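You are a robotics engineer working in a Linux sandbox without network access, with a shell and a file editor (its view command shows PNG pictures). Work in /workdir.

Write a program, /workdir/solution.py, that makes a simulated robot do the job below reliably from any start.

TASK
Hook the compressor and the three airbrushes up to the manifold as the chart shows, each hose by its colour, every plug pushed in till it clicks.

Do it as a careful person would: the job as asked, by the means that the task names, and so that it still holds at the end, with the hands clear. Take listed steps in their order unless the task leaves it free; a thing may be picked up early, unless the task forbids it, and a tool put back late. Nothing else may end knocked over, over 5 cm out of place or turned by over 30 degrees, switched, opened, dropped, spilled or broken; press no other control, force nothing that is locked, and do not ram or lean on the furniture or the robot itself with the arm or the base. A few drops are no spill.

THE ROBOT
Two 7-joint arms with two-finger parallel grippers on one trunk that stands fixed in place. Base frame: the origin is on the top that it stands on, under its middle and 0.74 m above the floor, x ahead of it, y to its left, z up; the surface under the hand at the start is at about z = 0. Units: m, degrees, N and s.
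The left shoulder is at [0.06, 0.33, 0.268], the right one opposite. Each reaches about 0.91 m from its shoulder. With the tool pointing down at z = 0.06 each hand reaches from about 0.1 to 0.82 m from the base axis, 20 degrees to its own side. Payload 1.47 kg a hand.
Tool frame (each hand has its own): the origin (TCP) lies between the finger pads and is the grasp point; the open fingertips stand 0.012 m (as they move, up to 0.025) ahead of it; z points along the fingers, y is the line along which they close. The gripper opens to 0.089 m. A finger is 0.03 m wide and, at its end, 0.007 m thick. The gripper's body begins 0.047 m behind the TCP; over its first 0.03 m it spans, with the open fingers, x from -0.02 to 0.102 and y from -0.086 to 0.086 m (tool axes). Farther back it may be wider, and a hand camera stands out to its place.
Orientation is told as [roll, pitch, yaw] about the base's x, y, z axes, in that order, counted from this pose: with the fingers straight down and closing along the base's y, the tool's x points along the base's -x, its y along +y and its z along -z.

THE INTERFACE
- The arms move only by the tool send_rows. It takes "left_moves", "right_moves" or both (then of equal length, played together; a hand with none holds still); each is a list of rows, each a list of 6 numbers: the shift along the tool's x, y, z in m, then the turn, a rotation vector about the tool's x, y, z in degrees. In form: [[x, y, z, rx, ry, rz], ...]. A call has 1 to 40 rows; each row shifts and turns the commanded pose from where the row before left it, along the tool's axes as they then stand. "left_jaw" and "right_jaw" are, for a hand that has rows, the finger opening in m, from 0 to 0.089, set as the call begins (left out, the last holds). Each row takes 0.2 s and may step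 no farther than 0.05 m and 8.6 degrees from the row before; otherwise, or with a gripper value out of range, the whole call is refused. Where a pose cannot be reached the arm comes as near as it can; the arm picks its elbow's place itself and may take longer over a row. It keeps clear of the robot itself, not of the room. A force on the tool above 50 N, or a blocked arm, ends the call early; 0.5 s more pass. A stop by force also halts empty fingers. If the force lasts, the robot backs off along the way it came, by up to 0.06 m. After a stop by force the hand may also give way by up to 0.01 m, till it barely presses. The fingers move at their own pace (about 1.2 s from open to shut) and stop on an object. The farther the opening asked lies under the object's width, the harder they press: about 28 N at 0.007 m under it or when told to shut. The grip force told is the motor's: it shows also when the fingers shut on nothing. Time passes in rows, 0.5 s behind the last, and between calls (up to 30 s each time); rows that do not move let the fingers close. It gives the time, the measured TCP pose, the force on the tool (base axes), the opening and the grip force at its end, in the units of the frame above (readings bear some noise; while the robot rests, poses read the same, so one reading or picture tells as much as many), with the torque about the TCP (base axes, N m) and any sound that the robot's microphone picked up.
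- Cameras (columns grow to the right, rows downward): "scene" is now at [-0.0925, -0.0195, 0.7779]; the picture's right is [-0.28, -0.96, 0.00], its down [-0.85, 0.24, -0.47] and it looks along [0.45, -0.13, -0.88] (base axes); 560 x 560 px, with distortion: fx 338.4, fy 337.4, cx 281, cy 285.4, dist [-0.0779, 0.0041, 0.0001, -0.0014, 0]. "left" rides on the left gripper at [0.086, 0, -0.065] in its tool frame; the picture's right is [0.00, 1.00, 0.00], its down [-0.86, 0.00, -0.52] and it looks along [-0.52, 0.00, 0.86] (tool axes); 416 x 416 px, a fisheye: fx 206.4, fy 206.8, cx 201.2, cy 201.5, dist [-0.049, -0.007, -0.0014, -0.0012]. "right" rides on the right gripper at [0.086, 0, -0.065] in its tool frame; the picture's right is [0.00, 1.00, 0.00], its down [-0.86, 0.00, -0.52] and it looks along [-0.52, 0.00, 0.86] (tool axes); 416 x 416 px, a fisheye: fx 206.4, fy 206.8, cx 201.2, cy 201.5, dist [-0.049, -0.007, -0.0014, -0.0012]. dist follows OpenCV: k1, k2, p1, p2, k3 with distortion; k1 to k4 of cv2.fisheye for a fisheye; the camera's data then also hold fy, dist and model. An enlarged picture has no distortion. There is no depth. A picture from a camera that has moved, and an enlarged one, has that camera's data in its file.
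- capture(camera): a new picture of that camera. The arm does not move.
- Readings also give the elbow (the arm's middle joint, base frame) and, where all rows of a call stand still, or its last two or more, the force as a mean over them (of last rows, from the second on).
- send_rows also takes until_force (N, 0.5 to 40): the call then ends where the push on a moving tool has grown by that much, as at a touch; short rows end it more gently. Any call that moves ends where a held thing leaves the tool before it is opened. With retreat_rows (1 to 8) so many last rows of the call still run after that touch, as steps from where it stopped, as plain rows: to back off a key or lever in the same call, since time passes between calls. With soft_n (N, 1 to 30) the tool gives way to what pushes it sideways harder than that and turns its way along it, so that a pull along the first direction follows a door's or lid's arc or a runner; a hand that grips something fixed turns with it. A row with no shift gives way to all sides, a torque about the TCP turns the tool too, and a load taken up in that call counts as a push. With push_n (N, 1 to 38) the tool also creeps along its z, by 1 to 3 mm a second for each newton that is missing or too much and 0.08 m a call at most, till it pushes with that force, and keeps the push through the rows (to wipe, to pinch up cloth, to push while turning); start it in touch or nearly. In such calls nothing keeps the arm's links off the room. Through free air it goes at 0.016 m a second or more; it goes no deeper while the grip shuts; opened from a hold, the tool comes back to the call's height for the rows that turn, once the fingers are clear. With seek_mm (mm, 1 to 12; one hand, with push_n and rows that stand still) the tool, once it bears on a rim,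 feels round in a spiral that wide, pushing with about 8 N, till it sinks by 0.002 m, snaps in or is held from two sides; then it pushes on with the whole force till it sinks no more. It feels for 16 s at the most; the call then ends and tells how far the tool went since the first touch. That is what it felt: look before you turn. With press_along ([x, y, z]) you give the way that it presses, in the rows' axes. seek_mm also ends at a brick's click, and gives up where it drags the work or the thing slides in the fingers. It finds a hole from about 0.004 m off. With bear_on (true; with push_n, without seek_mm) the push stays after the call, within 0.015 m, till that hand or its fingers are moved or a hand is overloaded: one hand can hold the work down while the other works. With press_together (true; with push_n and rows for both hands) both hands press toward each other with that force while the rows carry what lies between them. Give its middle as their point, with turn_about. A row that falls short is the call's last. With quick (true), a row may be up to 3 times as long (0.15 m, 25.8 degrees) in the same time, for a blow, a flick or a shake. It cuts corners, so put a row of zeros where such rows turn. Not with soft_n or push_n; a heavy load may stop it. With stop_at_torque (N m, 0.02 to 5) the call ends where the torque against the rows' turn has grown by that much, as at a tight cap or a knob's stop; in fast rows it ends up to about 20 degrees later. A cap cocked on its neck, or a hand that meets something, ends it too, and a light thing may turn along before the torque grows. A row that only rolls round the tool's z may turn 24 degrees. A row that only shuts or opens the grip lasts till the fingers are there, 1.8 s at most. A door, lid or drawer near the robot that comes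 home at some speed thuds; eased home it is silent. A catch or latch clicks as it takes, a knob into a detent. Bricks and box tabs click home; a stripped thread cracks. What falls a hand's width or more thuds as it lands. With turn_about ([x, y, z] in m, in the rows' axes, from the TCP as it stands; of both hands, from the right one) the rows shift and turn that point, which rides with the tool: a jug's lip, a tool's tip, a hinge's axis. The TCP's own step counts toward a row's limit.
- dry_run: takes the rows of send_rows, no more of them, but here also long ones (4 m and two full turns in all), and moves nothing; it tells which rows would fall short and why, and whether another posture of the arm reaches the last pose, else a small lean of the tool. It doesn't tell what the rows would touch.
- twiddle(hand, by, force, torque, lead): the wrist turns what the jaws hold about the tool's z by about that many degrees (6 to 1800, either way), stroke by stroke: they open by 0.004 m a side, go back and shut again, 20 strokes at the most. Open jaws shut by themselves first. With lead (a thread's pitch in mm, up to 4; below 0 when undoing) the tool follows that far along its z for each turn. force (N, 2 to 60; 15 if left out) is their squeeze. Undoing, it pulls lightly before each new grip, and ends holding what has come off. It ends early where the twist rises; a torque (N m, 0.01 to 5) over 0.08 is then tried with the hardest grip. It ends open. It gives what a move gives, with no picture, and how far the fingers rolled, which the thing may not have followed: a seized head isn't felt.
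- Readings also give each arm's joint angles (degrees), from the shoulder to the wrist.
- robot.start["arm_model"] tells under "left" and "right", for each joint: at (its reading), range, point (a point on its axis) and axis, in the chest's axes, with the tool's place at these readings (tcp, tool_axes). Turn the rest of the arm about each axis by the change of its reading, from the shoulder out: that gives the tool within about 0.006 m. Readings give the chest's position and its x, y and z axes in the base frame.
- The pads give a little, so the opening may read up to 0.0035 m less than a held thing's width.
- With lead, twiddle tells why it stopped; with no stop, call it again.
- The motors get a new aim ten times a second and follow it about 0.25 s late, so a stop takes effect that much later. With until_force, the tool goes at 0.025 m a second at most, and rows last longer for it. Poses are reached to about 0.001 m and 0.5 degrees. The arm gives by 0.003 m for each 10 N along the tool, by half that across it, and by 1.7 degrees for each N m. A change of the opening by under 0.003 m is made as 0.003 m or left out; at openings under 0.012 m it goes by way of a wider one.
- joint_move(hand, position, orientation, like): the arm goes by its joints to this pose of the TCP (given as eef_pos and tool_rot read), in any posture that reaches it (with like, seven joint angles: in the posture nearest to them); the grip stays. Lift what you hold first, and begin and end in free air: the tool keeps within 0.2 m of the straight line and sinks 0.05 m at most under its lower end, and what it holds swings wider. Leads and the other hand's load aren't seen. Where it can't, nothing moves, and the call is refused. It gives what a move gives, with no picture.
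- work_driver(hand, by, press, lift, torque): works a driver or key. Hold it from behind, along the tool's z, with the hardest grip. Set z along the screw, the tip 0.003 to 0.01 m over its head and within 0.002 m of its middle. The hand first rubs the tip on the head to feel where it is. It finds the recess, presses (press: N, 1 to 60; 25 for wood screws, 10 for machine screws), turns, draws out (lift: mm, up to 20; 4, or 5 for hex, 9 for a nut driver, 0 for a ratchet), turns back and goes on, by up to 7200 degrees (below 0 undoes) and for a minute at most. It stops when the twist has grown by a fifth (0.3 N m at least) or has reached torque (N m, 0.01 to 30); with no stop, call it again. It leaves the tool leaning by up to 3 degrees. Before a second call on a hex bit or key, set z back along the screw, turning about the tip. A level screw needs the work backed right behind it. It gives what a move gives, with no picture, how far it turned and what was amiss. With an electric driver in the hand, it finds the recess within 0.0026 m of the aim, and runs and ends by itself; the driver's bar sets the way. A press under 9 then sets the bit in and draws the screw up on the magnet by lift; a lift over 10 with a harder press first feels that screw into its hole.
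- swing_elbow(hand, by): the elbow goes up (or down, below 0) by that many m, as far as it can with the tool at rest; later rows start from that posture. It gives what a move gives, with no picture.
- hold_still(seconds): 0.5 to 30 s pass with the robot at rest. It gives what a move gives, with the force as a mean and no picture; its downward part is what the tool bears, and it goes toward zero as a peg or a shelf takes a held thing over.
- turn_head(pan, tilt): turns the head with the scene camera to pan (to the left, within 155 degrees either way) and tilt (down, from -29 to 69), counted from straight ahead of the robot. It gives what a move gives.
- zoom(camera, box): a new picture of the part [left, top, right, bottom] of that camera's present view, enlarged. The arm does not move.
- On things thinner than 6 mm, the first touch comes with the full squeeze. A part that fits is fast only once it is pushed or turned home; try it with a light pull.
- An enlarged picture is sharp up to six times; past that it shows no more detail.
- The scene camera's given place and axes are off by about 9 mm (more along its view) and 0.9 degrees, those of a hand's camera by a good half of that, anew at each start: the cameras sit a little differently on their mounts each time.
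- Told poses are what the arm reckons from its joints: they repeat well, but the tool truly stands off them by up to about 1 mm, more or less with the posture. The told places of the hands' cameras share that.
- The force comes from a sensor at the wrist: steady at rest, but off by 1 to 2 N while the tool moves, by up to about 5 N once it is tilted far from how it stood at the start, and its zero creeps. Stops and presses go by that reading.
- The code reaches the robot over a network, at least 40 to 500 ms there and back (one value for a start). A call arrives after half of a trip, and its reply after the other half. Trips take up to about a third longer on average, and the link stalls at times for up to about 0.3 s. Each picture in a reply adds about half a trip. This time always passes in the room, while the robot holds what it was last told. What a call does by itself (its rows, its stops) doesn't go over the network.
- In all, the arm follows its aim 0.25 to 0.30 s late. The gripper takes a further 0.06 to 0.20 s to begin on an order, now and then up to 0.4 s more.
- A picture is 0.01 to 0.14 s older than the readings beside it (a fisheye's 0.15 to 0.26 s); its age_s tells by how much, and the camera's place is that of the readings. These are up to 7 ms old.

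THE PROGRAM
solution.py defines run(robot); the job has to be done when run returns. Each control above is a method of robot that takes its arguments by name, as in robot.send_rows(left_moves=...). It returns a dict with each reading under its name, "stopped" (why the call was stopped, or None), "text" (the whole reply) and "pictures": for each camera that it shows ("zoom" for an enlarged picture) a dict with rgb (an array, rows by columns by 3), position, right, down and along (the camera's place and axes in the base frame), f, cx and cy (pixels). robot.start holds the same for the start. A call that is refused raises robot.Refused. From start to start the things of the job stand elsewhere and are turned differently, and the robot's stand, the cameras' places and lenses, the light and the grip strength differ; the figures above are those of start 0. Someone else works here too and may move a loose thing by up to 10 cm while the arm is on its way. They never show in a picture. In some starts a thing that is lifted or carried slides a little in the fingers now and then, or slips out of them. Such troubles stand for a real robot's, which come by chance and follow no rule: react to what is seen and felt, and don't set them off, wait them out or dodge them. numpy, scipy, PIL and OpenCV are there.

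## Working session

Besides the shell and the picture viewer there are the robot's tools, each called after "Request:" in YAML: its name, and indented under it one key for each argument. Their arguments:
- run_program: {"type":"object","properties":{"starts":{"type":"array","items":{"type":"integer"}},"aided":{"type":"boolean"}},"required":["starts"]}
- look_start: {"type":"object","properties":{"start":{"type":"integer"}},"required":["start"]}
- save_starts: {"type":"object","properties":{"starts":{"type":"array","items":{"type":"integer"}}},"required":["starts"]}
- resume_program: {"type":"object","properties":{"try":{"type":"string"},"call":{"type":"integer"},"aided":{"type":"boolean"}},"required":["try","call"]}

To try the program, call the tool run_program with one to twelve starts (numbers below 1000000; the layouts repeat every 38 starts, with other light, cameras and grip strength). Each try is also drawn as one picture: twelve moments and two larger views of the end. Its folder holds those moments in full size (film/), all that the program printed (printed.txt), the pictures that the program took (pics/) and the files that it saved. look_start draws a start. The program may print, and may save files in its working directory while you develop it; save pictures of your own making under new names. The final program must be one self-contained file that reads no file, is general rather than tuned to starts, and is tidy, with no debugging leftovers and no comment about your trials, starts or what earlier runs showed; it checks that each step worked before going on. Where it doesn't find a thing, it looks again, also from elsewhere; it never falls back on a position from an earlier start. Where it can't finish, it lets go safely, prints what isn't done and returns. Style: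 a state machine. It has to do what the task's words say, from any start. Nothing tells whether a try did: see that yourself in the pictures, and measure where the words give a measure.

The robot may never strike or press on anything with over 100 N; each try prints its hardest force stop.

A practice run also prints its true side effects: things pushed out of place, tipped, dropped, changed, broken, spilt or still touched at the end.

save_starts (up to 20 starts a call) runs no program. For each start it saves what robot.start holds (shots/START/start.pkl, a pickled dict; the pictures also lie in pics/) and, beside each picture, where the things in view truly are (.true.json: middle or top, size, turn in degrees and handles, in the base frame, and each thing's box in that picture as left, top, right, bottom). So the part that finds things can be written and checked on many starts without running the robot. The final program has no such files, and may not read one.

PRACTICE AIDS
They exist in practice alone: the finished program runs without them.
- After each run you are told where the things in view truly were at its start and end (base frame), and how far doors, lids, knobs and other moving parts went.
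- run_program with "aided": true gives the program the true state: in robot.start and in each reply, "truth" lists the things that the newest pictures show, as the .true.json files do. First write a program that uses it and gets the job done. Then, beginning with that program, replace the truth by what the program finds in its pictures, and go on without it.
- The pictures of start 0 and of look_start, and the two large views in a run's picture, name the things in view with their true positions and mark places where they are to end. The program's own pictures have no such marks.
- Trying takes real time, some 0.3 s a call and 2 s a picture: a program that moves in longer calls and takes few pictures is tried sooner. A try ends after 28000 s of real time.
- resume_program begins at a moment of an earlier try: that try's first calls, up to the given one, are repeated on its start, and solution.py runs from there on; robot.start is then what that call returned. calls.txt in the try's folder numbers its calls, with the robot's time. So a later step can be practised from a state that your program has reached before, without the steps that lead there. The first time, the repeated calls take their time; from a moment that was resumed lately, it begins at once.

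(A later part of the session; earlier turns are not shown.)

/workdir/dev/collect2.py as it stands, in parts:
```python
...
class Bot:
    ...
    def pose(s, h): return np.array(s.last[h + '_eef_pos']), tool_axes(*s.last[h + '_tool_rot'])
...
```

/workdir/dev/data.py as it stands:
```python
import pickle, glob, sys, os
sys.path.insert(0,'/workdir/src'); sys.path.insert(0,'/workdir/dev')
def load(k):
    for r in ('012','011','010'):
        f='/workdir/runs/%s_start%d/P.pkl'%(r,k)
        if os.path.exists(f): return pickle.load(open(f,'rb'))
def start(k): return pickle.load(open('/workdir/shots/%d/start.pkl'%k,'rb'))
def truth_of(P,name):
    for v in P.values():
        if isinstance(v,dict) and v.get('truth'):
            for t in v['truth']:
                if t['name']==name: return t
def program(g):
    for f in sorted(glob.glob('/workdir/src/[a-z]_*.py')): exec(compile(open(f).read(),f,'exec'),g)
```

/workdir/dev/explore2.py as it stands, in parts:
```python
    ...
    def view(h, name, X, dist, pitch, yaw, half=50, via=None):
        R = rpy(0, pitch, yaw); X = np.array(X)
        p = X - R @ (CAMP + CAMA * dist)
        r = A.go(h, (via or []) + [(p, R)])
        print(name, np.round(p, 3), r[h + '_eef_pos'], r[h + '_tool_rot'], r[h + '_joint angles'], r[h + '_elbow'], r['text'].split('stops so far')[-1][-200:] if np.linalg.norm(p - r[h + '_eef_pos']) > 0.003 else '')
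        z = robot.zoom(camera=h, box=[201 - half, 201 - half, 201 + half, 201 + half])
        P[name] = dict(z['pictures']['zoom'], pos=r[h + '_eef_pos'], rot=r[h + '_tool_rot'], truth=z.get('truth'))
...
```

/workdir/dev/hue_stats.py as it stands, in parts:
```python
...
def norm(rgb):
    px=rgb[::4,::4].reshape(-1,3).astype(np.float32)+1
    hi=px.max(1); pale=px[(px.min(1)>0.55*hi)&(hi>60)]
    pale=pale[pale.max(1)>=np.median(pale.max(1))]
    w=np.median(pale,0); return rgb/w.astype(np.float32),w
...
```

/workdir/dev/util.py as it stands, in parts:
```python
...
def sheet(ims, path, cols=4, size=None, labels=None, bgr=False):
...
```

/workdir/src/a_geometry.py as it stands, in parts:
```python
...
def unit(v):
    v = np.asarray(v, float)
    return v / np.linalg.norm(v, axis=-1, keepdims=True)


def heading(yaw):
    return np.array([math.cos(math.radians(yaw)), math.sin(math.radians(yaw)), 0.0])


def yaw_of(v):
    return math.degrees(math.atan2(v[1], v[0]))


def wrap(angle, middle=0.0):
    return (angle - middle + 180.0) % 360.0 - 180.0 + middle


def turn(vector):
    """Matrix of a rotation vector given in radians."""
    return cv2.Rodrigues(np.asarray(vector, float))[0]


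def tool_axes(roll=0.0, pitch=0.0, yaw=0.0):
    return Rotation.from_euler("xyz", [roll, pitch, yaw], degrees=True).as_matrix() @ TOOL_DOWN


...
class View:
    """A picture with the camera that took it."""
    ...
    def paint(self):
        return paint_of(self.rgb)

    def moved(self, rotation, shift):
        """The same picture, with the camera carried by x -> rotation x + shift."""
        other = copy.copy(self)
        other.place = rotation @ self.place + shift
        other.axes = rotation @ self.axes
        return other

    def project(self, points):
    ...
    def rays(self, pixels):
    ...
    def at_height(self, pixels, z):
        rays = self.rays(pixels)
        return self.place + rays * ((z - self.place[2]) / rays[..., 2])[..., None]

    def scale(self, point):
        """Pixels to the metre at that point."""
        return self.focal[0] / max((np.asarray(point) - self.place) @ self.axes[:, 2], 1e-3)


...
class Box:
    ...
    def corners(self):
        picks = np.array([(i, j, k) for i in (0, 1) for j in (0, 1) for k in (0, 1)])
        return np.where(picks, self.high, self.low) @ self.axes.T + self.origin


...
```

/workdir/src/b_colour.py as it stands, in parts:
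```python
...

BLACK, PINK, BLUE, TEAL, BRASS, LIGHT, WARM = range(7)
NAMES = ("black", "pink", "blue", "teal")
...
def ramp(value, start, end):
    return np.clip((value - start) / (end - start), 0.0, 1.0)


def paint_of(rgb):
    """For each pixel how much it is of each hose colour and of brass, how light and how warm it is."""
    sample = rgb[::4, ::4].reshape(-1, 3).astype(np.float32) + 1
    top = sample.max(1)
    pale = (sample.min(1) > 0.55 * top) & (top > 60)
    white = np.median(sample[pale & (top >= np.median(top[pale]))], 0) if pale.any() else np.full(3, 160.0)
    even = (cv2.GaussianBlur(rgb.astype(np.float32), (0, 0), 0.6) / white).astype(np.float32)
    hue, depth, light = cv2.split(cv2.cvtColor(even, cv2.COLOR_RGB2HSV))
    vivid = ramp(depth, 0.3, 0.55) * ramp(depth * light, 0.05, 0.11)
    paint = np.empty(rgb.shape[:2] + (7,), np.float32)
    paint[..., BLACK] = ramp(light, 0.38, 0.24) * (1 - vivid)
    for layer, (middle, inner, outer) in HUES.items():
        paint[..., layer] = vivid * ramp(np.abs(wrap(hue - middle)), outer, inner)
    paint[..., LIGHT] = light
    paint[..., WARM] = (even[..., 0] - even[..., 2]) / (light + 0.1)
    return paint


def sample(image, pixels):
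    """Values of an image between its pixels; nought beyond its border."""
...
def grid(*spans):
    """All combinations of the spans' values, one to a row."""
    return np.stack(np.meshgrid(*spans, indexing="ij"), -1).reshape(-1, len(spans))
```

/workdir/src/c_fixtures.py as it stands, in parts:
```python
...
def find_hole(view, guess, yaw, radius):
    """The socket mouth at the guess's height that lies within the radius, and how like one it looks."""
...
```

View /workdir/v/f.png

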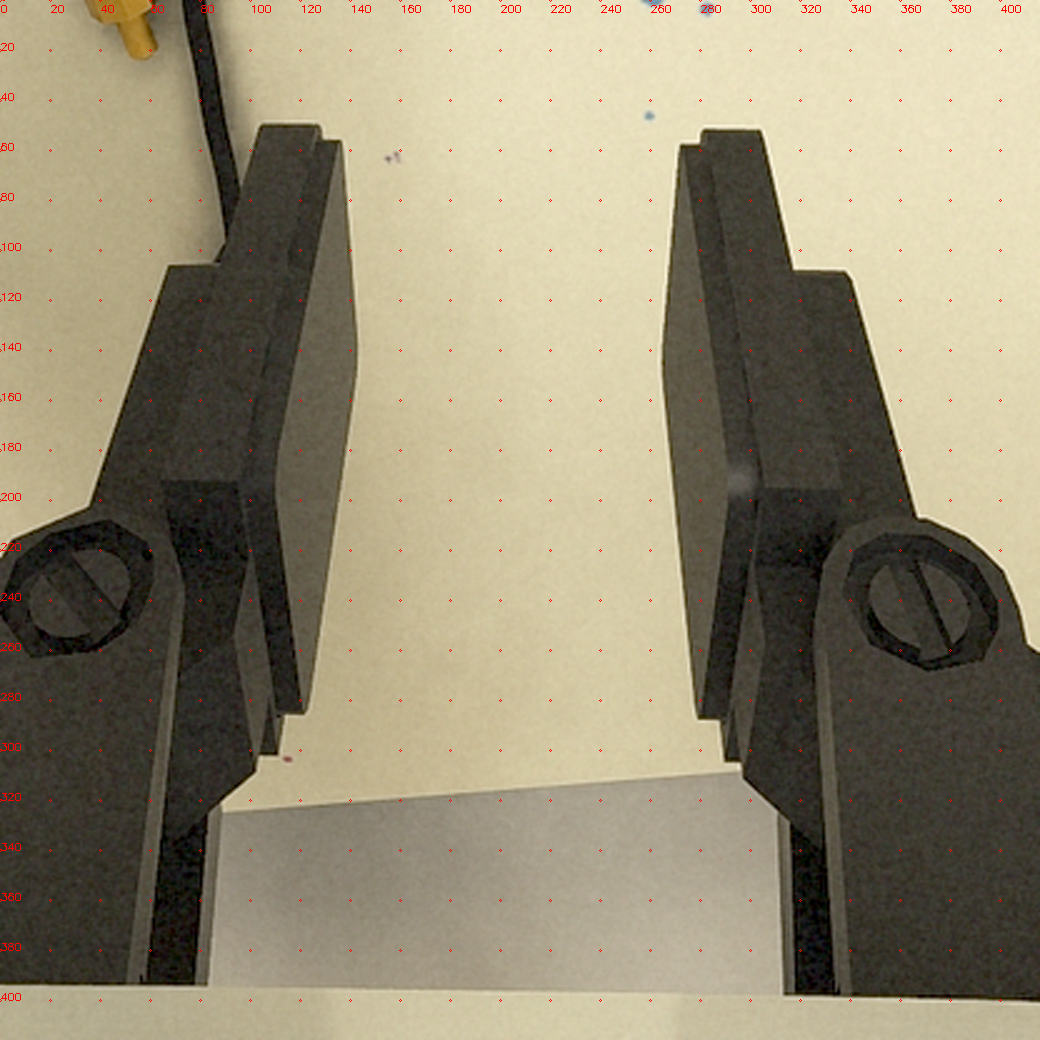

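```bash
cd /workdir && cat > dev/fit_finger.py <<'E'
import sys,time; sys.path.insert(0,'dev')
from data import *; from util import *; program(globals())
from scipy.sparse import lil_matrix
np.set_printoptions(precision=2,suppress=True,linewidth=200)
mounts={h:[] for h in HANDS}
for k in range(20):
    s=start(k)
    for h in HANDS:
        p=np.array(s[h+'_eef_pos']); R=tool_axes(*s[h+'_tool_rot']); m=View(s['pictures'][h]).moved(R.T,-R.T@p); mounts[h].append(np.r_[m.place*1000,m.axes[:,2]*100])
for h in HANDS: print(np.mean(mounts[h],0),np.std(mounts[h],0))
MP=np.mean(mounts['left']+mounts['right'],0); MPL=MP[:3]/1000; al=unit([MP[3],0,MP[5]]); MAX=np.array([[0,1,0],np.cross(al,[0,1,0]),al]).T
def local(d):
    V=View(d); V.place=MPL.copy(); V.axes=MAX.copy(); return V
def corr(V,c):
    W=copy.copy(V); W.place=V.place+c[:3]/1000; W.axes=turn(np.radians(c[3:6]))@V.axes; return W
# corners from one picture
V=local(load(8)['fingleft'])
Rr=[(281,52),(304.5,52.5),(317.5,108.5),(340,109.5),(366,207),(272,58),(265,145),(279,287),(289,287.5)]
Ll=[(127,50),(104.5,50),(87,106),(67.5,106.5),(36,202),(136.5,56.5),(142.5,148),(122,285),(112,285)]
ys=np.array([2,7,7,11.5,11.5,0,0,0,2.])/1000
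C0=[]
for r,l,y in zip(Rr,Ll,ys):
    a,b=V.rays(np.array([r,l],float)); a=a/(a@MAX[:,2]); b=b/(b@MAX[:,2]); t=2*(.015+y)/(a[1]-b[1]); X=V.place+t*(a+b)/2; C0.append([X[0],y,X[2]])
C0=np.array(C0)*1000; print(C0)
E=[(0,1),(1,2),(2,3),(3,4),(5,6),(6,7),(7,8)]
def pts(C,w):
    out=[];tan=[]
    for sg in (1,-1):
        Q=(C+[0,w/2,0])*[1,sg,1]/1000
        for i,j in E:
            for u in np.linspace(.25,.75,4): out.append(Q[i]+u*(Q[j]-Q[i])); tan.append((Q[j]-Q[i])*sg*(1 if i<5 else -1))
    return np.array(out),unit(tan)
def normals(V,X,T):
    u=V.project(X); t=unit(V.project(X+1e-4*T)-u); return u,np.c_[t[:,1],-t[:,0]]
D=[]
for k in range(20):
    P=load(k)
    for h in HANDS:
        d=P['fing'+h]; V=local(d); L=V.paint[...,LIGHT]; dark=ramp(L,.5,.25).astype(np.float32)
        X,T=pts(C0,d['width']*1000); u,n=normals(V,X,T)
        best=None
        for c in grid(np.arange(-10,10.1,1.),np.arange(-10,10.1,1.),np.arange(-10,10.1,2.)):
            uu=V.project(X-c/1000); s=(sample(dark,uu-5*n)-sample(dark,uu+5*n)).mean() if False else None
            break
        G=grid(np.arange(-10,10.1,1.),np.arange(-10,10.1,1.),np.arange(-10,10.1,2.))@MAX.T
        uu=V.project(X-G[:,None]/1000); s=(sample(dark,uu-5*n)-sample(dark,uu+5*n)).mean(1); c=np.r_[G[s.argmax()],0,0,0,0]
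        socks=[]
        for key in P:
            if key.startswith('s'+h):
                W=View(P[key]); X0,l=find_hole(W,P[key]['S'],0,.014); Rt=W.axes@MAX.T; pt=W.place-Rt@MPL
                if l>.4: socks.append((local(P[key]),W.project(X0),Rt.T@(P[key]['S']-pt)))
        D.append(dict(k=k,h=h,V=V,L=L,w=d['width']*1000,c=c,socks=socks,s=s.max()))
print(np.array([d['s'] for d in D]),[len(d['socks']) for d in D])
C=C0.copy()
for it,rng in enumerate((8,5,3)):
    for d in D:
        X,T=pts(C,d['w']+d['c'][6]); u,n=normals(corr(d['V'],d['c']),X,T); o=np.arange(-rng,rng+.01,.25)
        pr=sample(np.sqrt(d['L']),u[:,None]+o[None,:,None]*n[:,None]); g=ndimage.gaussian_filter1d(pr,3,axis=1,order=1); i=g.argmax(1)
        d['e']=u+o[i][:,None]*n; d['n']=n; d['ok']=(g.max(1)>.015)&(i>0)&(i<len(o)-1)
    def res(x):
        Cc=x[:27].reshape(9,3); r=[((Cc-C0)/np.array([[2,.4,2]]*5+[[2,.03,2]]*3+[[2,.4,2]])).ravel()]
        for j,d in enumerate(D):
            c=x[27+7*j:34+7*j]; X,T=pts(Cc,d['w']+c[6]); u=corr(d['V'],c).project(X)
            r+=[((u-d['e'])*d['n']).sum(1)*d['ok']/.4,c/[3,3,3,.3,.3,.3,.3]]
            r+=[(corr(W,c).project(S)-uv)/W.scale(S)/.0008 for W,uv,S in d['socks']]
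        return np.concatenate(r)
    x0=np.r_[C.ravel(),np.concatenate([d['c'] for d in D])]; r0=res(x0); S=lil_matrix((len(r0),len(x0))); S[:,:27]=1; a=27
    for j,d in enumerate(D):
        b=a+56+7+2*len(d['socks']); S[a:b,27+7*j:34+7*j]=1; d['sl']=(a,b); a=b
    sol=least_squares(res,x0,jac_sparsity=S,loss='soft_l1',max_nfev=25); C=sol.x[:27].reshape(9,3)
    for j,d in enumerate(D): d['c']=sol.x[27+7*j:34+7*j]
    r=sol.fun; print(it,'edge px',np.mean([np.abs(r[d['sl'][0]:d['sl'][0]+56]).mean()*.4 for d in D]),'sock mm',np.sqrt(np.mean(np.concatenate([r[d['sl'][0]+63:d['sl'][1]] for d in D])**2))*.8)
print(C); cs=np.array([d['c'] for d in D]); print(cs.mean(0),cs.std(0),np.abs(cs).max(0))
pickle.dump(dict(C=C,cal={(d['k'],d['h']):d['c'] for d in D},MPL=MPL,MAX=MAX),open('dev/finger.pkl','wb'))
for h in HANDS: print(h,np.array([r[d['sl'][0]+63:d['sl'][1]][:6]*.8 for d in D if d['h']==h and len(d['socks'])>=3]).mean(0))
E
time python dev/fit_finger.py
```

```text
[ 86.3   -0.   -64.36 -51.7    0.    85.6 ] [0.56 0.41 0.16 0.07 0.1  0.04]
[ 86.32   0.14 -64.88 -51.7    0.    85.6 ] [0.66 0.66 0.14 0.1  0.09 0.06]
[[ 10.93   2.    32.04]
 [ 11.15   7.    31.67]
 [ 11.94   7.    13.4 ]
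 [ 10.41  11.5   14.8 ]
 [ 10.37  11.5   -7.05]
 [  9.53   0.    31.6 ]
 [-17.33   0.    30.51]
 [-17.37   0.    -4.18]
 [-17.96   2.    -3.88]]
[0.87 0.9  0.99 0.67 0.86 0.85 0.92 0.97 0.88 0.82 0.48 0.92 0.68 0.83 0.59 0.87 0.9  0.92 0.98 0.9  0.98 0.95 0.64 0.9  0.84 0.92 0.95 0.52 0.93 0.95 0.84 0.94 0.71 0.95 0.93 0.78 0.94 0.99 0.97
 0.46] [3, 4, 3, 4, 3, 4, 3, 4, 3, 4, 3, 4, 3, 4, 3, 4, 3, 4, 3, 4, 3, 4, 2, 4, 3, 4, 3, 4, 3, 4, 3, 4, 3, 4, 3, 4, 3, 4, 3, 4]
0 edge px 0.27057144570610037 sock mm 0.7376750870061584
1 edge px 0.22442070089271032 sock mm 0.6995820899073065
2 edge px 0.20700524723423888 sock mm 0.6948432636017028
[[ 16.04   2.    23.04]
 [ 16.13   6.21  22.92]
 [ 11.31   7.68  11.38]
 [  5.25  14.05  17.28]
 [  7.58  13.28  -8.85]
 [ 10.41   0.01  26.65]
 [-16.25   0.03  26.63]
 [-15.51  -0.1   -9.63]
 [-12.92   1.93 -11.03]]
[-0.96  0.02  1.4  -0.01  0.03  0.08 -0.01] [4.08 3.17 4.48 0.25 0.3  0.47 0.33] [ 9.46  9.13 10.78  0.66  0.81  2.22  1.11]
left [-0.42  0.04 -0.37 -0.08 -0.1   0.02]
right [-0.23 -0.05  0.17  0.11 -0.18 -0.15]
real	0m51.205s
user	0m50.558s
sys	0m0.603s
```

```bash
cd /workdir && python - <<'E'
s=open('dev/fit_finger.py').read()
s=s.replace("C0=np.array(C0)*1000; print(C0)","C0=np.array(C0)*1000+[3.9,0,-6.7]")
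s=s.replace("np.arange(-10,10.1,1.),np.arange(-10,10.1,1.),np.arange(-10,10.1,2.))@","np.arange(-13,13.1,1.),np.arange(-13,13.1,1.),np.arange(-14,14.1,2.))@")
s=s.replace("[[2,.4,2]]*5+[[2,.03,2]]*3+[[2,.4,2]]","[[1,.4,1]]*5+[[1,.03,1]]*3+[[1,.4,1]]").replace("c/[3,3,3,.3,.3,.3,.3]","c/[4,4,4,.35,.35,.35,.3]")
s+='''
for k in (3,8):
    P=load(k)
    for key,d in P.items():
        if isinstance(d,dict) and d.get('cam')=='left':
            p=np.array(d['pos']); R=tool_axes(*d['rot']); m=View(d).moved(R.T,-R.T@p); print(k,key,m.place*1000,m.axes[:,2]*100)
'''
open('dev/fit_finger.py','w').write(s)
E
time python dev/fit_finger.py
```

```text
[ 86.3   -0.   -64.36 -51.7    0.    85.6 ] [0.56 0.41 0.16 0.07 0.1  0.04]
[ 86.32   0.14 -64.88 -51.7    0.    85.6 ] [0.66 0.66 0.14 0.1  0.09 0.06]
[0.86 0.9  0.99 0.87 0.93 0.84 0.89 0.97 0.88 0.87 0.88 0.92 0.92 0.82 0.99 0.87 0.91 0.92 0.98 0.9  0.98 0.95 0.82 0.91 0.88 0.92 0.95 0.92 0.93 0.95 0.9  0.92 0.93 0.95 0.92 0.85 0.93 0.99 0.96
 0.79] [3, 4, 3, 4, 3, 4, 3, 4, 3, 4, 3, 4, 3, 4, 3, 4, 3, 4, 3, 4, 3, 4, 2, 4, 3, 4, 3, 4, 3, 4, 3, 4, 3, 4, 3, 4, 3, 4, 3, 4]
0 edge px 0.23206644367113846 sock mm 0.6975632339226489
1 edge px 0.2025594715505728 sock mm 0.67767382821637
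2 edge px 0.19599526651630222 sock mm 0.6827257310930412
[[ 16.65   1.95  21.8 ]
 [ 17.33   6.14  20.94]
 [ 12.56   7.59   9.41]
 [  5.95  14.14  15.87]
 [  8.91  13.15 -13.96]
 [ 13.39  -0.01  24.86]
 [-15.2    0.02  24.88]
 [-13.61  -0.23 -11.79]
 [-11.17   1.66 -13.1 ]]
[-0.08 -0.08 -0.1  -0.01  0.01  0.03 -0.05] [4.09 2.99 4.6  0.25 0.3  0.32 0.22] [8.6  9.09 9.18 0.63 1.   0.9  0.91]
left [-0.41  0.09 -0.36 -0.03 -0.09  0.07]
right [-0.2  -0.08  0.2   0.09 -0.14 -0.17]
3 parkleft [ 86.77  -0.5  -64.4 ] [-51.72   0.08  85.58]
3 fingleft [ 86.79  -0.2  -64.15] [-51.74  -0.01  85.57]
3 sleft0 [ 87.03  -0.34 -64.13] [-51.69  -0.18  85.61]
3 sleft1 [ 86.34  -0.82 -63.98] [-51.53   0.17  85.7 ]
3 sleft2 [ 86.24  -0.95 -63.99] [-51.69  -0.08  85.6 ]
8 parkleft [ 86.34   0.64 -64.4 ] [-51.64   0.01  85.64]
8 fingleft [ 86.74   0.62 -64.2 ] [-51.64   0.01  85.64]
8 sleft0 [ 86.87   0.31 -63.72] [-52.05  -0.15  85.38]
8 sleft1 [ 87.36  -0.51 -64.67] [-51.72   0.23  85.58]
8 sleft2 [ 87.23  -0.02 -64.18] [-51.86   0.15  85.5 ]
real	0m52.786s
user	0m52.077s
sys	0m0.640s
```

```bash
cd /workdir && cat >> src/b_colour.py <<'E'


def span(reach, step):
    return np.arange(-reach, reach + step / 2, step)


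def fit_outline(view, outline, guess, spread, shifts, blur):
    """Fits a thing's edges to a picture; gives its parameters and the share of the edges that were seen.

    outline(parameters) gives points on the edges, the way out of the thing at each, and the picture's layer
    that fades there. The first three parameters shift the thing; the best of the given shifts starts the fit,
    which then looks for the edges within blur metres.
    """
    def in_picture(parameters):
        points, out, layers = outline(parameters)
        pixels = view.project(points)
        return points, pixels, unit(view.project(points + 1e-4 * out) - pixels), layers

    def along_normals(pixels, offsets):
        spots = pixels[..., None, :] + offsets[:, None] * normals[:, None]
        values = np.zeros(spots.shape[:-1], np.float32)
        for layer in set(layers):
            values[..., layers == layer, :] = sample(view.paint[..., layer], spots[..., layers == layer, :, :])
        return values

    def misfit(parameters):
        away = ((view.project(outline(parameters)[0]) - edges) * normals).sum(1)
        return np.r_[away * seen / (scale * 0.0001 + 0.2), (parameters - guess) / spread]

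    guess = np.array(guess, float)
    fitted = guess.copy()
    points, _, normals, layers = in_picture(fitted)
    scale = view.scale(points.mean(0))
    inside_out = along_normals(view.project(points + shifts[:, None]), scale * blur * np.array([-0.6, 0.6]))
    fitted[:3] += shifts[(inside_out @ [1.0, -1.0]).sum(1).argmax()]
    for reach in (blur, blur / 2, blur / 3):
        _, pixels, normals, layers = in_picture(fitted)
        offsets = span(scale * reach + 1.5, 0.25)
        fade = -ndimage.gaussian_filter1d(along_normals(pixels, offsets), 4, axis=1, order=1)
        seen = (fade.max(1) > 0.018) & (fade.argmax(1) % (len(offsets) - 1) > 0)
        edges = pixels + offsets[fade.argmax(1), None] * normals
        result = least_squares(misfit, fitted, x_scale=spread, loss="cauchy", max_nfev=15)
        fitted = result.x
    return fitted, float(np.mean(seen & (np.abs(result.fun[:len(seen)]) < 3)))


def polygon_edges(corners, pairs, normal, count):
    """Points along these edges, each with the way to its right as seen against the normal."""
    starts, ends = corners[pairs[:, 0]], corners[pairs[:, 1]]
    points = starts[:, None] + np.linspace(0.2, 0.8, count)[:, None] * (ends - starts)[:, None]
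    return points.reshape(-1, 3), np.repeat(unit(np.cross(ends - starts, normal)), count, 0)
E
python - <<'E'
s=open('/workdir/src/b_colour.py').read()
s=s.replace("BLACK, PINK, BLUE, TEAL, BRASS, LIGHT, WARM = range(7)","BLACK, PINK, BLUE, TEAL, BRASS, LIGHT, WARM, DARK = range(8)")
s=s.replace("(7,), np.float32)","(8,), np.float32)").replace("    return paint\n","    paint[..., DARK] = 1 - np.sqrt(light)\n    return paint\n")
s=s.replace("how light and how warm it is","how light, warm and dark it is")
open('/workdir/src/b_colour.py','w').write(s)
E
cat > src/d_plugs.py <<'E'


# ---------------------------------------------------------------- fingers, plugs and hoses

CAMERA_PLACE = np.array([0.0863, 0.0, -0.0646])
CAMERA_AXES = np.array([[0.0, 1.0, 0.0], [-0.856, 0.0, -0.517], [-0.517, 0.0, 0.856]]).T
FINGER = np.array([[16.6, 2.0, 21.8], [17.3, 6.1, 20.9], [12.6, 7.6, 9.4], [6.0, 14.1, 15.9], [8.9, 13.1, -14.0],
                   [-11.2, 1.7, -13.1], [-13.6, -0.2, -11.8], [-15.2, 0.0, 24.9], [13.4, 0.0, 24.9]]) / 1000
FINGER_EDGES = np.array([(0, 1), (1, 2), (2, 3), (3, 4), (5, 6), (6, 7), (7, 8)])
FINGER_OPENING = 0.03

TIP, HEX_FRONT, SLEEVE_FRONT, SLEEVE_BACK, TAIL = 0.025, 0.011, 0.004, -0.018, -0.025
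NIPPLE_RADIUS, SLEEVE_RADIUS, TAIL_RADIUS = 0.00325, 0.008, 0.0045
PLUG_HEIGHT = 0.0075


def fit_fingers(view, opening):
    """The turn and shift that bring a hand camera, given in the tool's frame, to its true place; and the fit."""
    def outline(p):
        points, out = polygon_edges(FINGER + [0, (opening + p[6]) / 2, 0], FINGER_EDGES, view.axes[:, 2], 4)
        points, out = np.r_[points, points * [1, -1, 1]], np.r_[out, out * [1, -1, 1]]
        return (points - view.place) @ turn(p[3:6]).T + view.place + p[:3], out, np.full(len(out), DARK)

    shifts = grid(span(0.014, 0.001), span(0.014, 0.001), span(0.014, 0.002)) @ view.axes.T
    p, share = fit_outline(view, outline, np.zeros(7), [0.01] * 3 + [0.005] * 3 + [0.0003], shifts, 0.0015)
    back = turn(-p[3:6])
    return back, view.place - back @ (view.place + p[:3]), share


def plug_axis(yaw, pitch):
    return np.array([math.cos(yaw) * math.cos(pitch), math.sin(yaw) * math.cos(pitch), math.sin(pitch)])


def plug_outline(view, colour, pose, held):
    """Edges of a plug at (x, y, z, yaw, pitch); the sleeve's flanks are left out where fingers hide them."""
    axis = plug_axis(*pose[3:5])
    sight = unit(pose[:3] - view.place)
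    side = unit(np.cross(axis, sight))
    face = np.cross(axis, side)
    from_behind = np.sign(axis @ sight)
    edges = []
    for way in (-1, 1):
        flanks = [(s, NIPPLE_RADIUS, BRASS) for s in (0.0185, 0.02, 0.0215, 0.023)]
        flanks += [(SLEEVE_BACK + k * (TAIL - SLEEVE_BACK), SLEEVE_RADIUS + k * (TAIL_RADIUS - SLEEVE_RADIUS), colour)
                   for k in (0.4, 0.6, 0.8)]
        flanks += [] if held else [(s, SLEEVE_RADIUS, colour) for s in np.linspace(-0.016, 0.002, 6)]
        edges += [(s * axis + way * radius * side, way * side, layer) for s, radius, layer in flanks]
    for angle in span(0.45, 0.15):
        ring = math.cos(angle) * face + math.sin(angle) * side
        edges += [(TIP * axis + from_behind * NIPPLE_RADIUS * ring, axis, BRASS),
                  (SLEEVE_FRONT * axis + SLEEVE_RADIUS * ring, -axis, BRASS)]
    points, out, layers = zip(*edges)
    return pose[:3] + np.array(points), np.array(out), np.array(layers)
E
cat > dev/t_fing.py <<'E'
import sys,time; sys.path.insert(0,'dev')
from data import *; from util import *; program(globals())
np.set_printoptions(precision=2,suppress=True,linewidth=200)
F=pickle.load(open('dev/finger.pkl','rb')); CAL={}
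def local(d):
    V=View(d); V.place=CAMERA_PLACE.copy(); V.axes=CAMERA_AXES/np.linalg.norm(CAMERA_AXES,axis=0); return V
E=[];sh=[];errs=[]
for k in range(20):
    P=load(k)
    for h in HANDS:
        d=P['fing'+h]; V=local(d); t=time.time(); R,T,share=fit_fingers(V,d['width']); W=V.moved(R,T); CAL[k,h]=(R,T)
        E.append(np.r_[(W.place-V.place)*1000,np.degrees(cv2.Rodrigues(R)[0].ravel())]-F['cal'][k,h][:6]); sh.append(share)
        for key in P:
            if key.startswith('s'+h):
                U=View(P[key]); Rt=U.axes@V.axes.T; pt=U.place-Rt@V.place; U=local(P[key]).moved(R,T).moved(Rt,pt)
                X,l=find_hole(U,P[key]['S'],0,.006)
                if l>.4: errs.append((X-P[key]['S'])*1000)
print(time.time()-t,np.array(sh)); E=np.array(E); print(E.mean(0),E.std(0),np.abs(E).max(0)); errs=np.array(errs); print(len(errs),errs.mean(0),errs.std(0),np.abs(errs).max(0))
pickle.dump(CAL,open('dev/cal.pkl','wb'))
E
python dev/t_fing.py
```

```text
0.16232895851135254 [0.96 0.96 0.98 0.93 0.95 0.89 0.96 0.93 0.84 0.86 0.96 0.89 0.93 0.84 0.98 0.82 0.93 0.93 0.98 0.93 0.93 0.82 0.95 0.93 0.96 0.93 0.96 0.89 0.98 0.95 0.98 0.91 0.95 0.93 0.93 0.86 0.95 0.98 0.98
 0.89]
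[ 0.25  0.03  0.5  -0.01 -0.28 -0.02] [1.68 0.14 1.55 0.06 1.12 0.05] [7.96 0.36 4.12 0.13 4.37 0.11]
138 [ 0.76  0.38 -0.  ] [2.58 1.31 0.  ] [7.49 4.13 0.  ]
```

```bash
cd /workdir && python - <<'E'
s=open('/workdir/src/b_colour.py').read()
s=s.replace('''        away = ((view.project(outline(parameters)[0]) - edges) * normals).sum(1)
        return np.r_[away * seen / (scale * 0.0001 + 0.2), (parameters - guess) / spread]
''','''        away = ((view.project(outline(parameters)[0]) - edges) * normals).sum(1) * seen / (scale * reach / 3)
        return np.r_[away / (1 + away ** 2) ** 0.35, (parameters - guess) / spread]
''')
s=s.replace('x_scale=spread, loss="cauchy", max_nfev=15','x_scale=spread, max_nfev=15').replace("< 3)))","< 1.2)))")
open('/workdir/src/b_colour.py','w').write(s)
E
python dev/t_fing.py; sed -i 's/\[0.01\] \* 3 + \[0.005\] \* 3/[0.005] * 3 + [0.004] * 3/' src/d_plugs.py; python dev/t_fing.py
```

```text
0.15503263473510742 [0.96 0.96 0.98 0.93 0.95 0.86 0.96 0.93 0.84 0.86 0.96 0.89 0.91 0.84 0.98 0.82 0.93 0.93 0.96 0.93 0.93 0.82 0.93 0.96 0.95 0.93 0.98 0.89 0.98 0.93 0.96 0.91 0.95 0.93 0.89 0.86 0.95 0.96 0.98
 0.89]
[ 0.02  0.04  0.09  0.   -0.05 -0.02] [0.43 0.28 0.44 0.1  0.22 0.1 ] [1.89 0.99 1.58 0.29 0.77 0.3 ]
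140 [ 0.11  0.22 -0.  ] [1.03 0.81 0.  ] [3.11 2.21 0.  ]
0.16184735298156738 [0.96 0.96 0.98 0.93 0.95 0.86 0.96 0.93 0.84 0.86 0.96 0.89 0.91 0.84 0.98 0.82 0.93 0.93 0.96 0.93 0.93 0.82 0.93 0.95 0.95 0.93 0.98 0.89 0.98 0.93 0.98 0.91 0.95 0.93 0.89 0.84 0.95 0.96 0.98
 0.89]
[-0.    0.05  0.06  0.   -0.03 -0.02] [0.44 0.35 0.46 0.12 0.24 0.13] [1.88 1.19 1.56 0.33 0.82 0.38]
140 [ 0.07  0.21 -0.  ] [1.03 0.81 0.  ] [3.02 2.16 0.  ]
```

```bash
cd /workdir && python - <<'E'
s=open('/workdir/src/d_plugs.py').read()
a=s.index("    edges = []\n"); b=s.index("    for angle in span(0.45")
s=s[:a]+'''    slope = (SLEEVE_RADIUS - TAIL_RADIUS) / (SLEEVE_BACK - TAIL)
    sink = np.clip(slope * (axis @ sight) / (face @ sight), -0.9, 0.9)
    edges = []
    for out in (side, -side):
        ring = math.sqrt(1 - sink ** 2) * out + sink * face
        edges += [(s * axis + NIPPLE_RADIUS * out, out, BRASS) for s in (0.0195, 0.021, 0.0225, 0.024)]
        edges += [(s * axis + (TAIL_RADIUS + slope * (s - TAIL)) * ring, unit(ring - slope * axis), colour)
                  for s in np.linspace(TAIL + 0.001, SLEEVE_BACK - 0.002, 4)]
        if not held:
            edges += [(s * axis + SLEEVE_RADIUS * out, out, colour) for s in np.linspace(-0.016, 0.002, 6)]
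'''+s[b:]
open('/workdir/src/d_plugs.py','w').write(s)
E
cat > dev/t_plug.py <<'E'
import sys,time; sys.path.insert(0,'dev')
from data import *; from util import *; program(globals())
np.set_printoptions(precision=1,suppress=True,linewidth=200)
CAL=pickle.load(open('dev/cal.pkl','rb'))
AX=CAMERA_AXES/np.linalg.norm(CAMERA_AXES,axis=0)
def world(d,k,h):
    U=View(d); Rt=U.axes@AX.T; pt=U.place-Rt@CAMERA_PLACE; U.place=CAMERA_PLACE.copy(); U.axes=AX.copy(); return U.moved(*CAL[k,h]).moved(Rt,pt),pt,Rt
def draw(V,pts,z=2):
    im=cv2.resize(np.uint8(255*(V.rgb/255.)**.7),None,fx=z,fy=z,interpolation=cv2.INTER_CUBIC)
    for u in V.project(pts): cv2.circle(im,(int((u[0]+.5)*z*4),int((u[1]+.5)*z*4)),6,(0,255,0),-1,cv2.LINE_AA,2)
    return im
if __name__=='__main__':
  ims=[]
  P=pickle.load(open('runs/006_start0/P.pkl','rb'))
  for key in ('aabove','ashut','alift','afront','babove','blift','bfront','cabove','cshut','clift','cfront','anear'):
    d=P[key]; h='right' if abs(d['rot'][2]+90)<40 or key[0]=='b' else 'left'
    V,p,R=world(d,0,h); T=[t for t in d['truth'] if 'plug' in t['name']]; t=min(T,key=lambda t:np.linalg.norm(t['centre']-p)); col=NAMES.index(t['name'].split()[0])
    held='above' not in key
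    g=np.r_[t['centre'],np.radians(yaw_of(-R[:,0])),0]
    t0=time.time()
    f,share=fit_outline(V,lambda q:plug_outline(V,col,q,held),g,[.01,.01,.01,.1,.1],grid(span(.004,.001),span(.004,.001),[0.]),.0012)
    print(key,h,'%.2f'%share,(f[:3]-g[:3])*1000,np.degrees(f[3:]),t['yaw']+90,t['tilt'],'in tool',R.T@(f[:3]-p)*1000,'%.2f'%(time.time()-t0))
    ims.append(draw(V,plug_outline(V,col,f,held)[0]))
  sheet(ims,'v/pl.png',cols=4,size=480)
E
python dev/t_plug.py
```

```text
aabove left 0.90 [ 1.   1.3 -2.1] [97.7  0.3] 97.0 90 in tool [-7.3 -0.7 84. ] 0.12
ashut left 0.70 [ 0.8  1.4 -2.2] [96.3  1.6] 97.0 90 in tool [-9.   0.  21.1] 0.08
alift left 0.80 [ 0.1  4.5 -5.2] [97.4  1.6] 96.0 90 in tool [-12.1   0.2  23.4] 0.08
afront left 0.80 [ 5.7  0.2 -5. ] [-0.1  3.4] 0.0 90 in tool [-12.4  -0.   23.7] 0.07
babove right 0.88 [ 0.4 -0.6 -2.5] [-84.5   1.1] 96.0 90 in tool [-8.6  1.1 85.8] 0.09
blift right 0.83 [ 0.9 -2.2 -4. ] [-83.8   1. ] 96.0 90 in tool [-8.6  0.  22.9] 0.08
bfront right 0.80 [ 4.9  1.2 -5.3] [1.3 3.6] 179.0 90 in tool [-10.    0.4  24.4] 0.09
cabove left 0.90 [ 2.   3.8 -5.7] [67.6  3.7] 67.0 90 in tool [-2.9 -4.  88.1] 0.10
cshut left 0.73 [ 1.7  0.2 -2. ] [74.4  1.9] 73.0 90 in tool [-0.9 -0.6 20.8] 0.07
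clift left 0.67 [-0.8 -2.4  0.3] [71.2  0.5] 73.0 90 in tool [ 2.9  0.8 17.7] 0.08
cfront left 0.87 [ 7.3 -0.  -6.9] [0.1 5. ] 0.0 90 in tool [-6.9  0.1 25.5] 0.08
anear left 0.50 [-0.8 -0.8 -0.4] [-1.4 -5.8] 0.0 90 in tool [-6.5 -0.7 19.6] 0.06
```

View /workdir/v/pl.png

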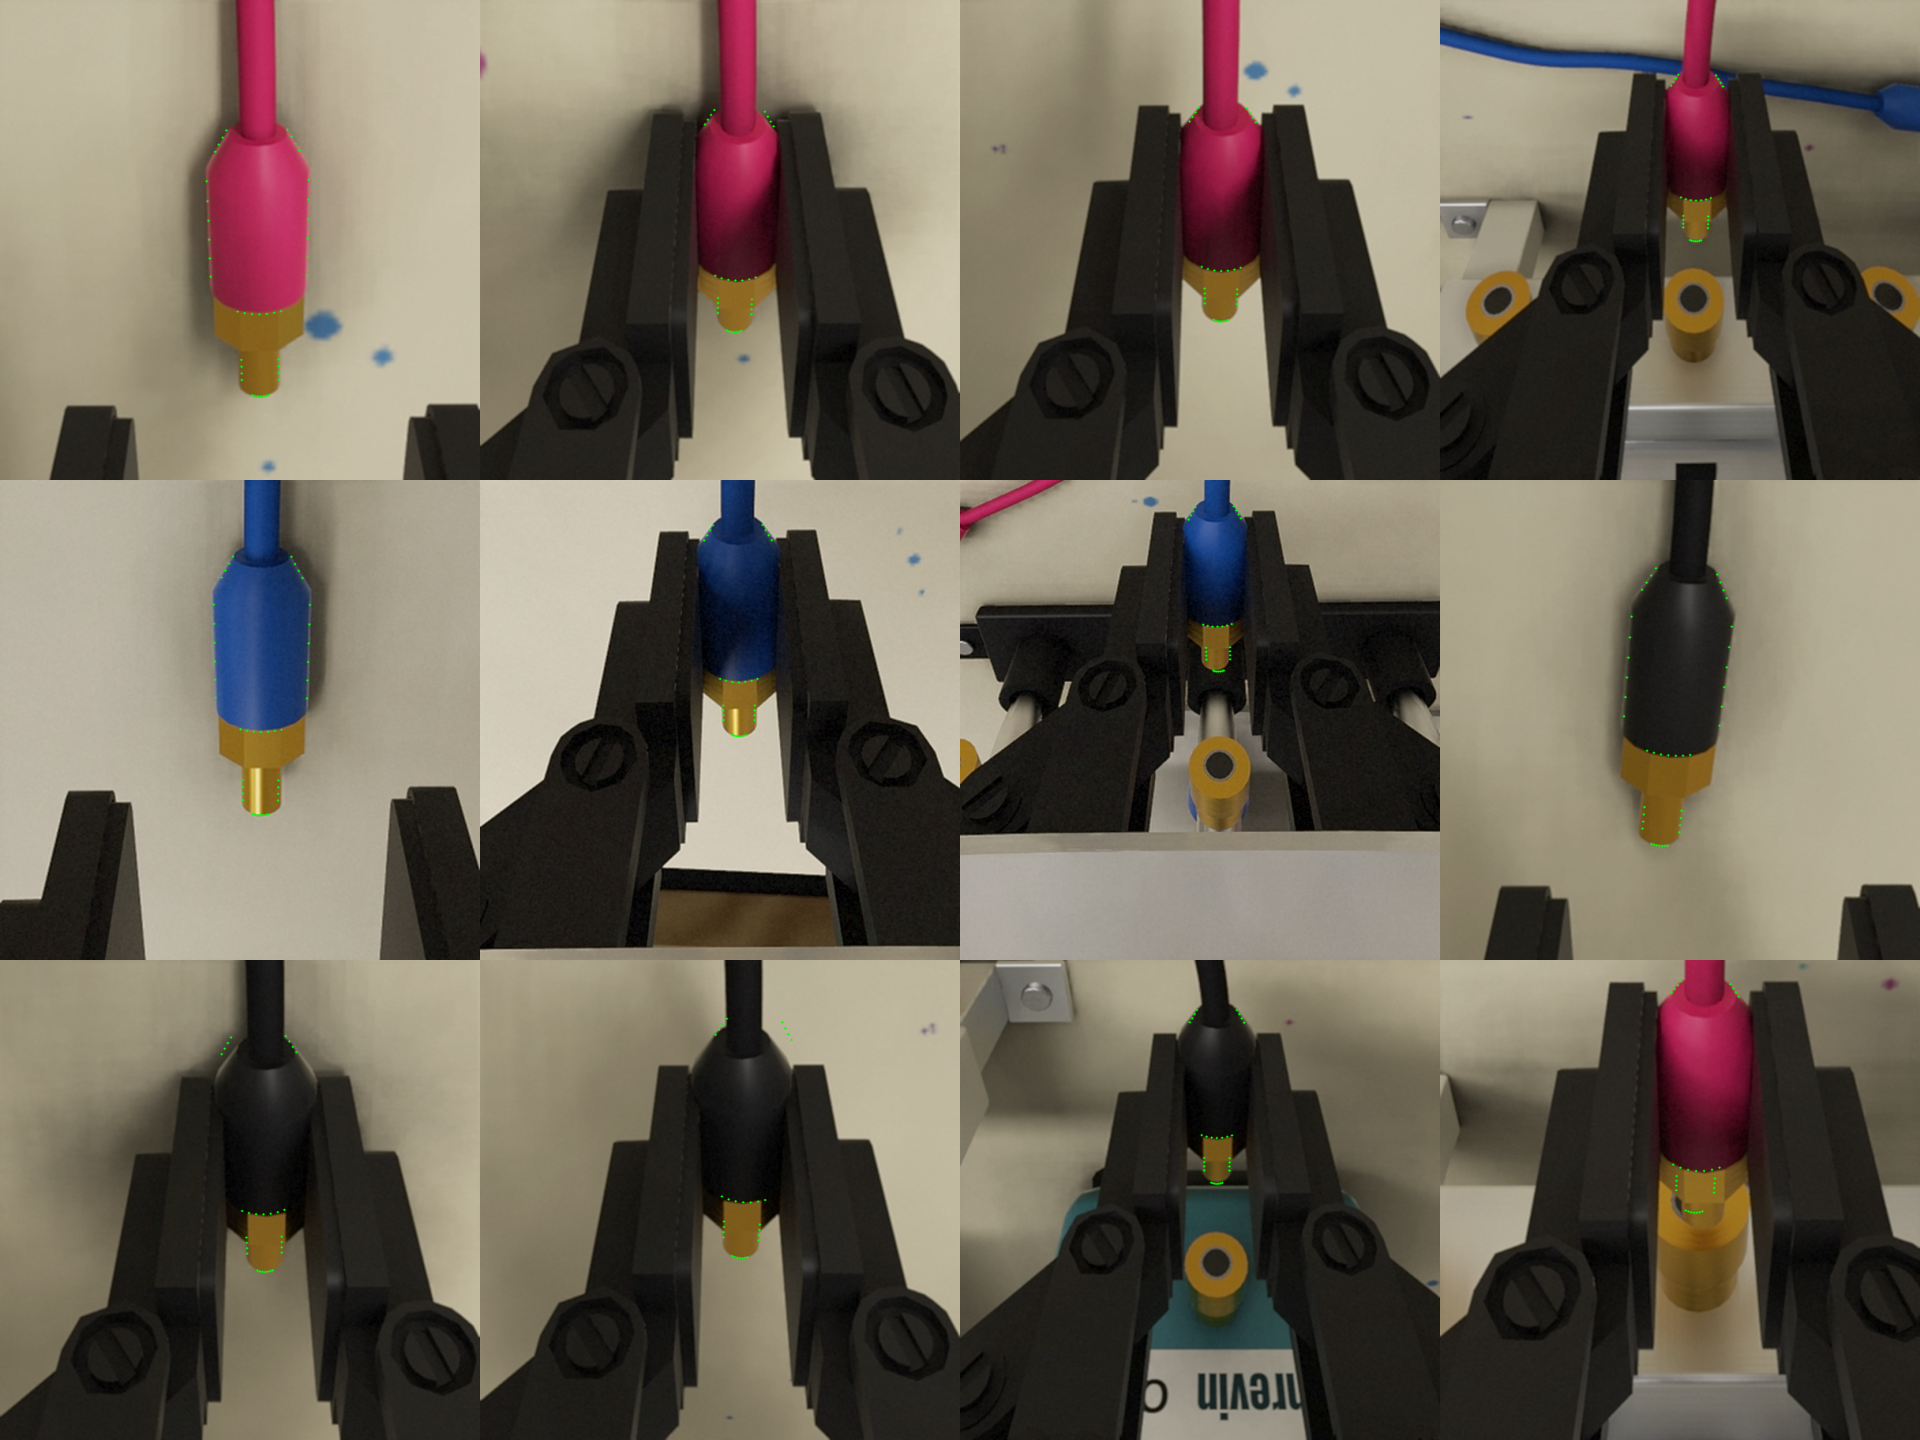

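```bash
cd /workdir && cat > dev/t_plug2.py <<'E'
exec(open('dev/t_plug.py').read().split("if __name__")[0])
np.set_printoptions(precision=2,suppress=True,linewidth=220)
items=[]
P=pickle.load(open('runs/006_start0/P.pkl','rb'))
for key in ('aabove','babove','cabove','alift','afront','blift','bfront','clift','cfront'): items.append((0,'right' if key[0]=='b' else 'left',key,P[key]))
for k in (4,18):
    P=pickle.load(open('runs/009_start%d/P.pkl'%k,'rb'))
    for key in P:
        if key.startswith('plug'): items.append((k,'left' if 'left' in key else 'right',key,P[key]))
for k,h,key,d in items:
    V,p,R=world(d,k,h); T=[t for t in d['truth'] if 'plug' in t['name']]
    c=V.at_height(np.array([208.,208.]),.0075); held='lift' in key or 'front' in key
    t=min(T,key=lambda t:np.linalg.norm(t['centre']-(p if held else c))); col=NAMES.index(t['name'].split()[0])
    yaw=wrap(t['yaw']+90,yaw_of(-R[:,0])); yaw=yaw if abs(wrap(yaw-yaw_of(-R[:,0])))<90 else yaw+180
    g=np.r_[t['centre'],np.radians(yaw),0]; g[2]=p[2]-.0185 if held else .0075
    f,share=fit_outline(V,lambda q:plug_outline(V,col,q,held),g,[.01,.01,.0001,.1,.002],grid(span(.003,.0005),span(.003,.0005),[0.]),.0012)
    X,out,L=plug_outline(V,col,f,held); u=V.project(X); n=V.project(X+1e-3*out)-u; sc=np.linalg.norm(n,axis=1); n=unit(n); o=span(8,.1)
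    r=np.array([o[(-ndimage.gaussian_filter1d(sample(V.paint[...,l],ui+o[:,None]*ni),10,order=1)).argmax()] for ui,ni,l in zip(u,n,L)])/sc
    m=8 if held else 14; fl=(r[:m]+r[m:2*m])/2
    print('%-11s'%key,col,'%.2f'%share,'along %.1f'%((f[:3]-g[:3])@heading(yaw)*1000),'nip %.2f'%np.median(fl[:4]),'taper',fl[4:8],'sleeve %.2f'%(0 if held else np.median(fl[8:])),'tip %.2f front %.2f'%(np.median(r[2*m::2]),-np.median(r[2*m+1::2])),'px/mm %.1f'%sc[0])
E
python dev/t_plug2.py
```

```text
aabove      1 0.71 along -0.8 nip 0.20 taper [-0.54 -0.49 -0.42 -0.43] sleeve -0.05 tip -0.08 front 0.04 px/mm 5.1
babove      2 0.67 along -1.4 nip 0.24 taper [-0.49 -0.43 -0.38 -0.29] sleeve -0.15 tip -0.00 front -0.05 px/mm 4.8
cabove      0 0.57 along 0.3 nip 0.24 taper [-0.61 -0.58 -0.58 -0.54] sleeve -0.13 tip 0.07 front -0.60 px/mm 5.1
alift       1 0.67 along -2.2 nip 0.06 taper [-0.27 -0.68 -0.85 -0.78] sleeve 0.00 tip -0.04 front 0.00 px/mm 4.6
afront      1 0.43 along -0.1 nip 0.51 taper [-0.62 -0.45 -0.36 -0.3 ] sleeve 0.00 tip -0.05 front -1.34 px/mm 3.5
blift       2 0.73 along -2.9 nip 0.07 taper [-0.96 -0.89 -0.79 -0.7 ] sleeve 0.00 tip -0.04 front 0.20 px/mm 4.4
bfront      2 0.43 along -1.3 nip 0.51 taper [-0.96 -0.78 -0.75 -0.64] sleeve 0.00 tip 0.14 front -0.68 px/mm 3.4
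clift       0 0.57 along -1.2 nip 0.33 taper [-0.76 -0.72 -0.58 -0.56] sleeve 0.00 tip 0.07 front -0.36 px/mm 4.7
cfront      0 0.63 along -0.2 nip 0.13 taper [-0.78 -0.7  -0.63 -0.63] sleeve 0.00 tip -0.00 front -1.62 px/mm 3.6
plugleft0   1 0.76 along -0.6 nip 0.23 taper [-0.46 -0.39 -0.37 -0.3 ] sleeve -0.03 tip -0.07 front 0.02 px/mm 4.7
plugright0  2 0.55 along -1.4 nip 0.16 taper [-0.72 -0.58 -0.51 -0.5 ] sleeve -0.19 tip -0.58 front 0.00 px/mm 4.8
plugleft0   1 0.74 along 0.0 nip 0.28 taper [-0.53 -0.5  -0.43 -0.37] sleeve -0.10 tip -0.00 front -0.02 px/mm 4.7
plugleft1   2 0.67 along -0.8 nip 0.26 taper [-0.56 -0.54 -0.47 -0.41] sleeve -0.23 tip -0.07 front 0.02 px/mm 4.7
plugright0  1 0.81 along -1.2 nip 0.20 taper [-0.41 -0.29 -0.23 -0.14] sleeve -0.03 tip 0.05 front -0.23 px/mm 4.6
plugright1  2 0.64 along -1.7 nip 0.18 taper [-0.69 -0.55 -0.5  -0.41] sleeve -0.25 tip -0.00 front -0.02 px/mm 4.6
```

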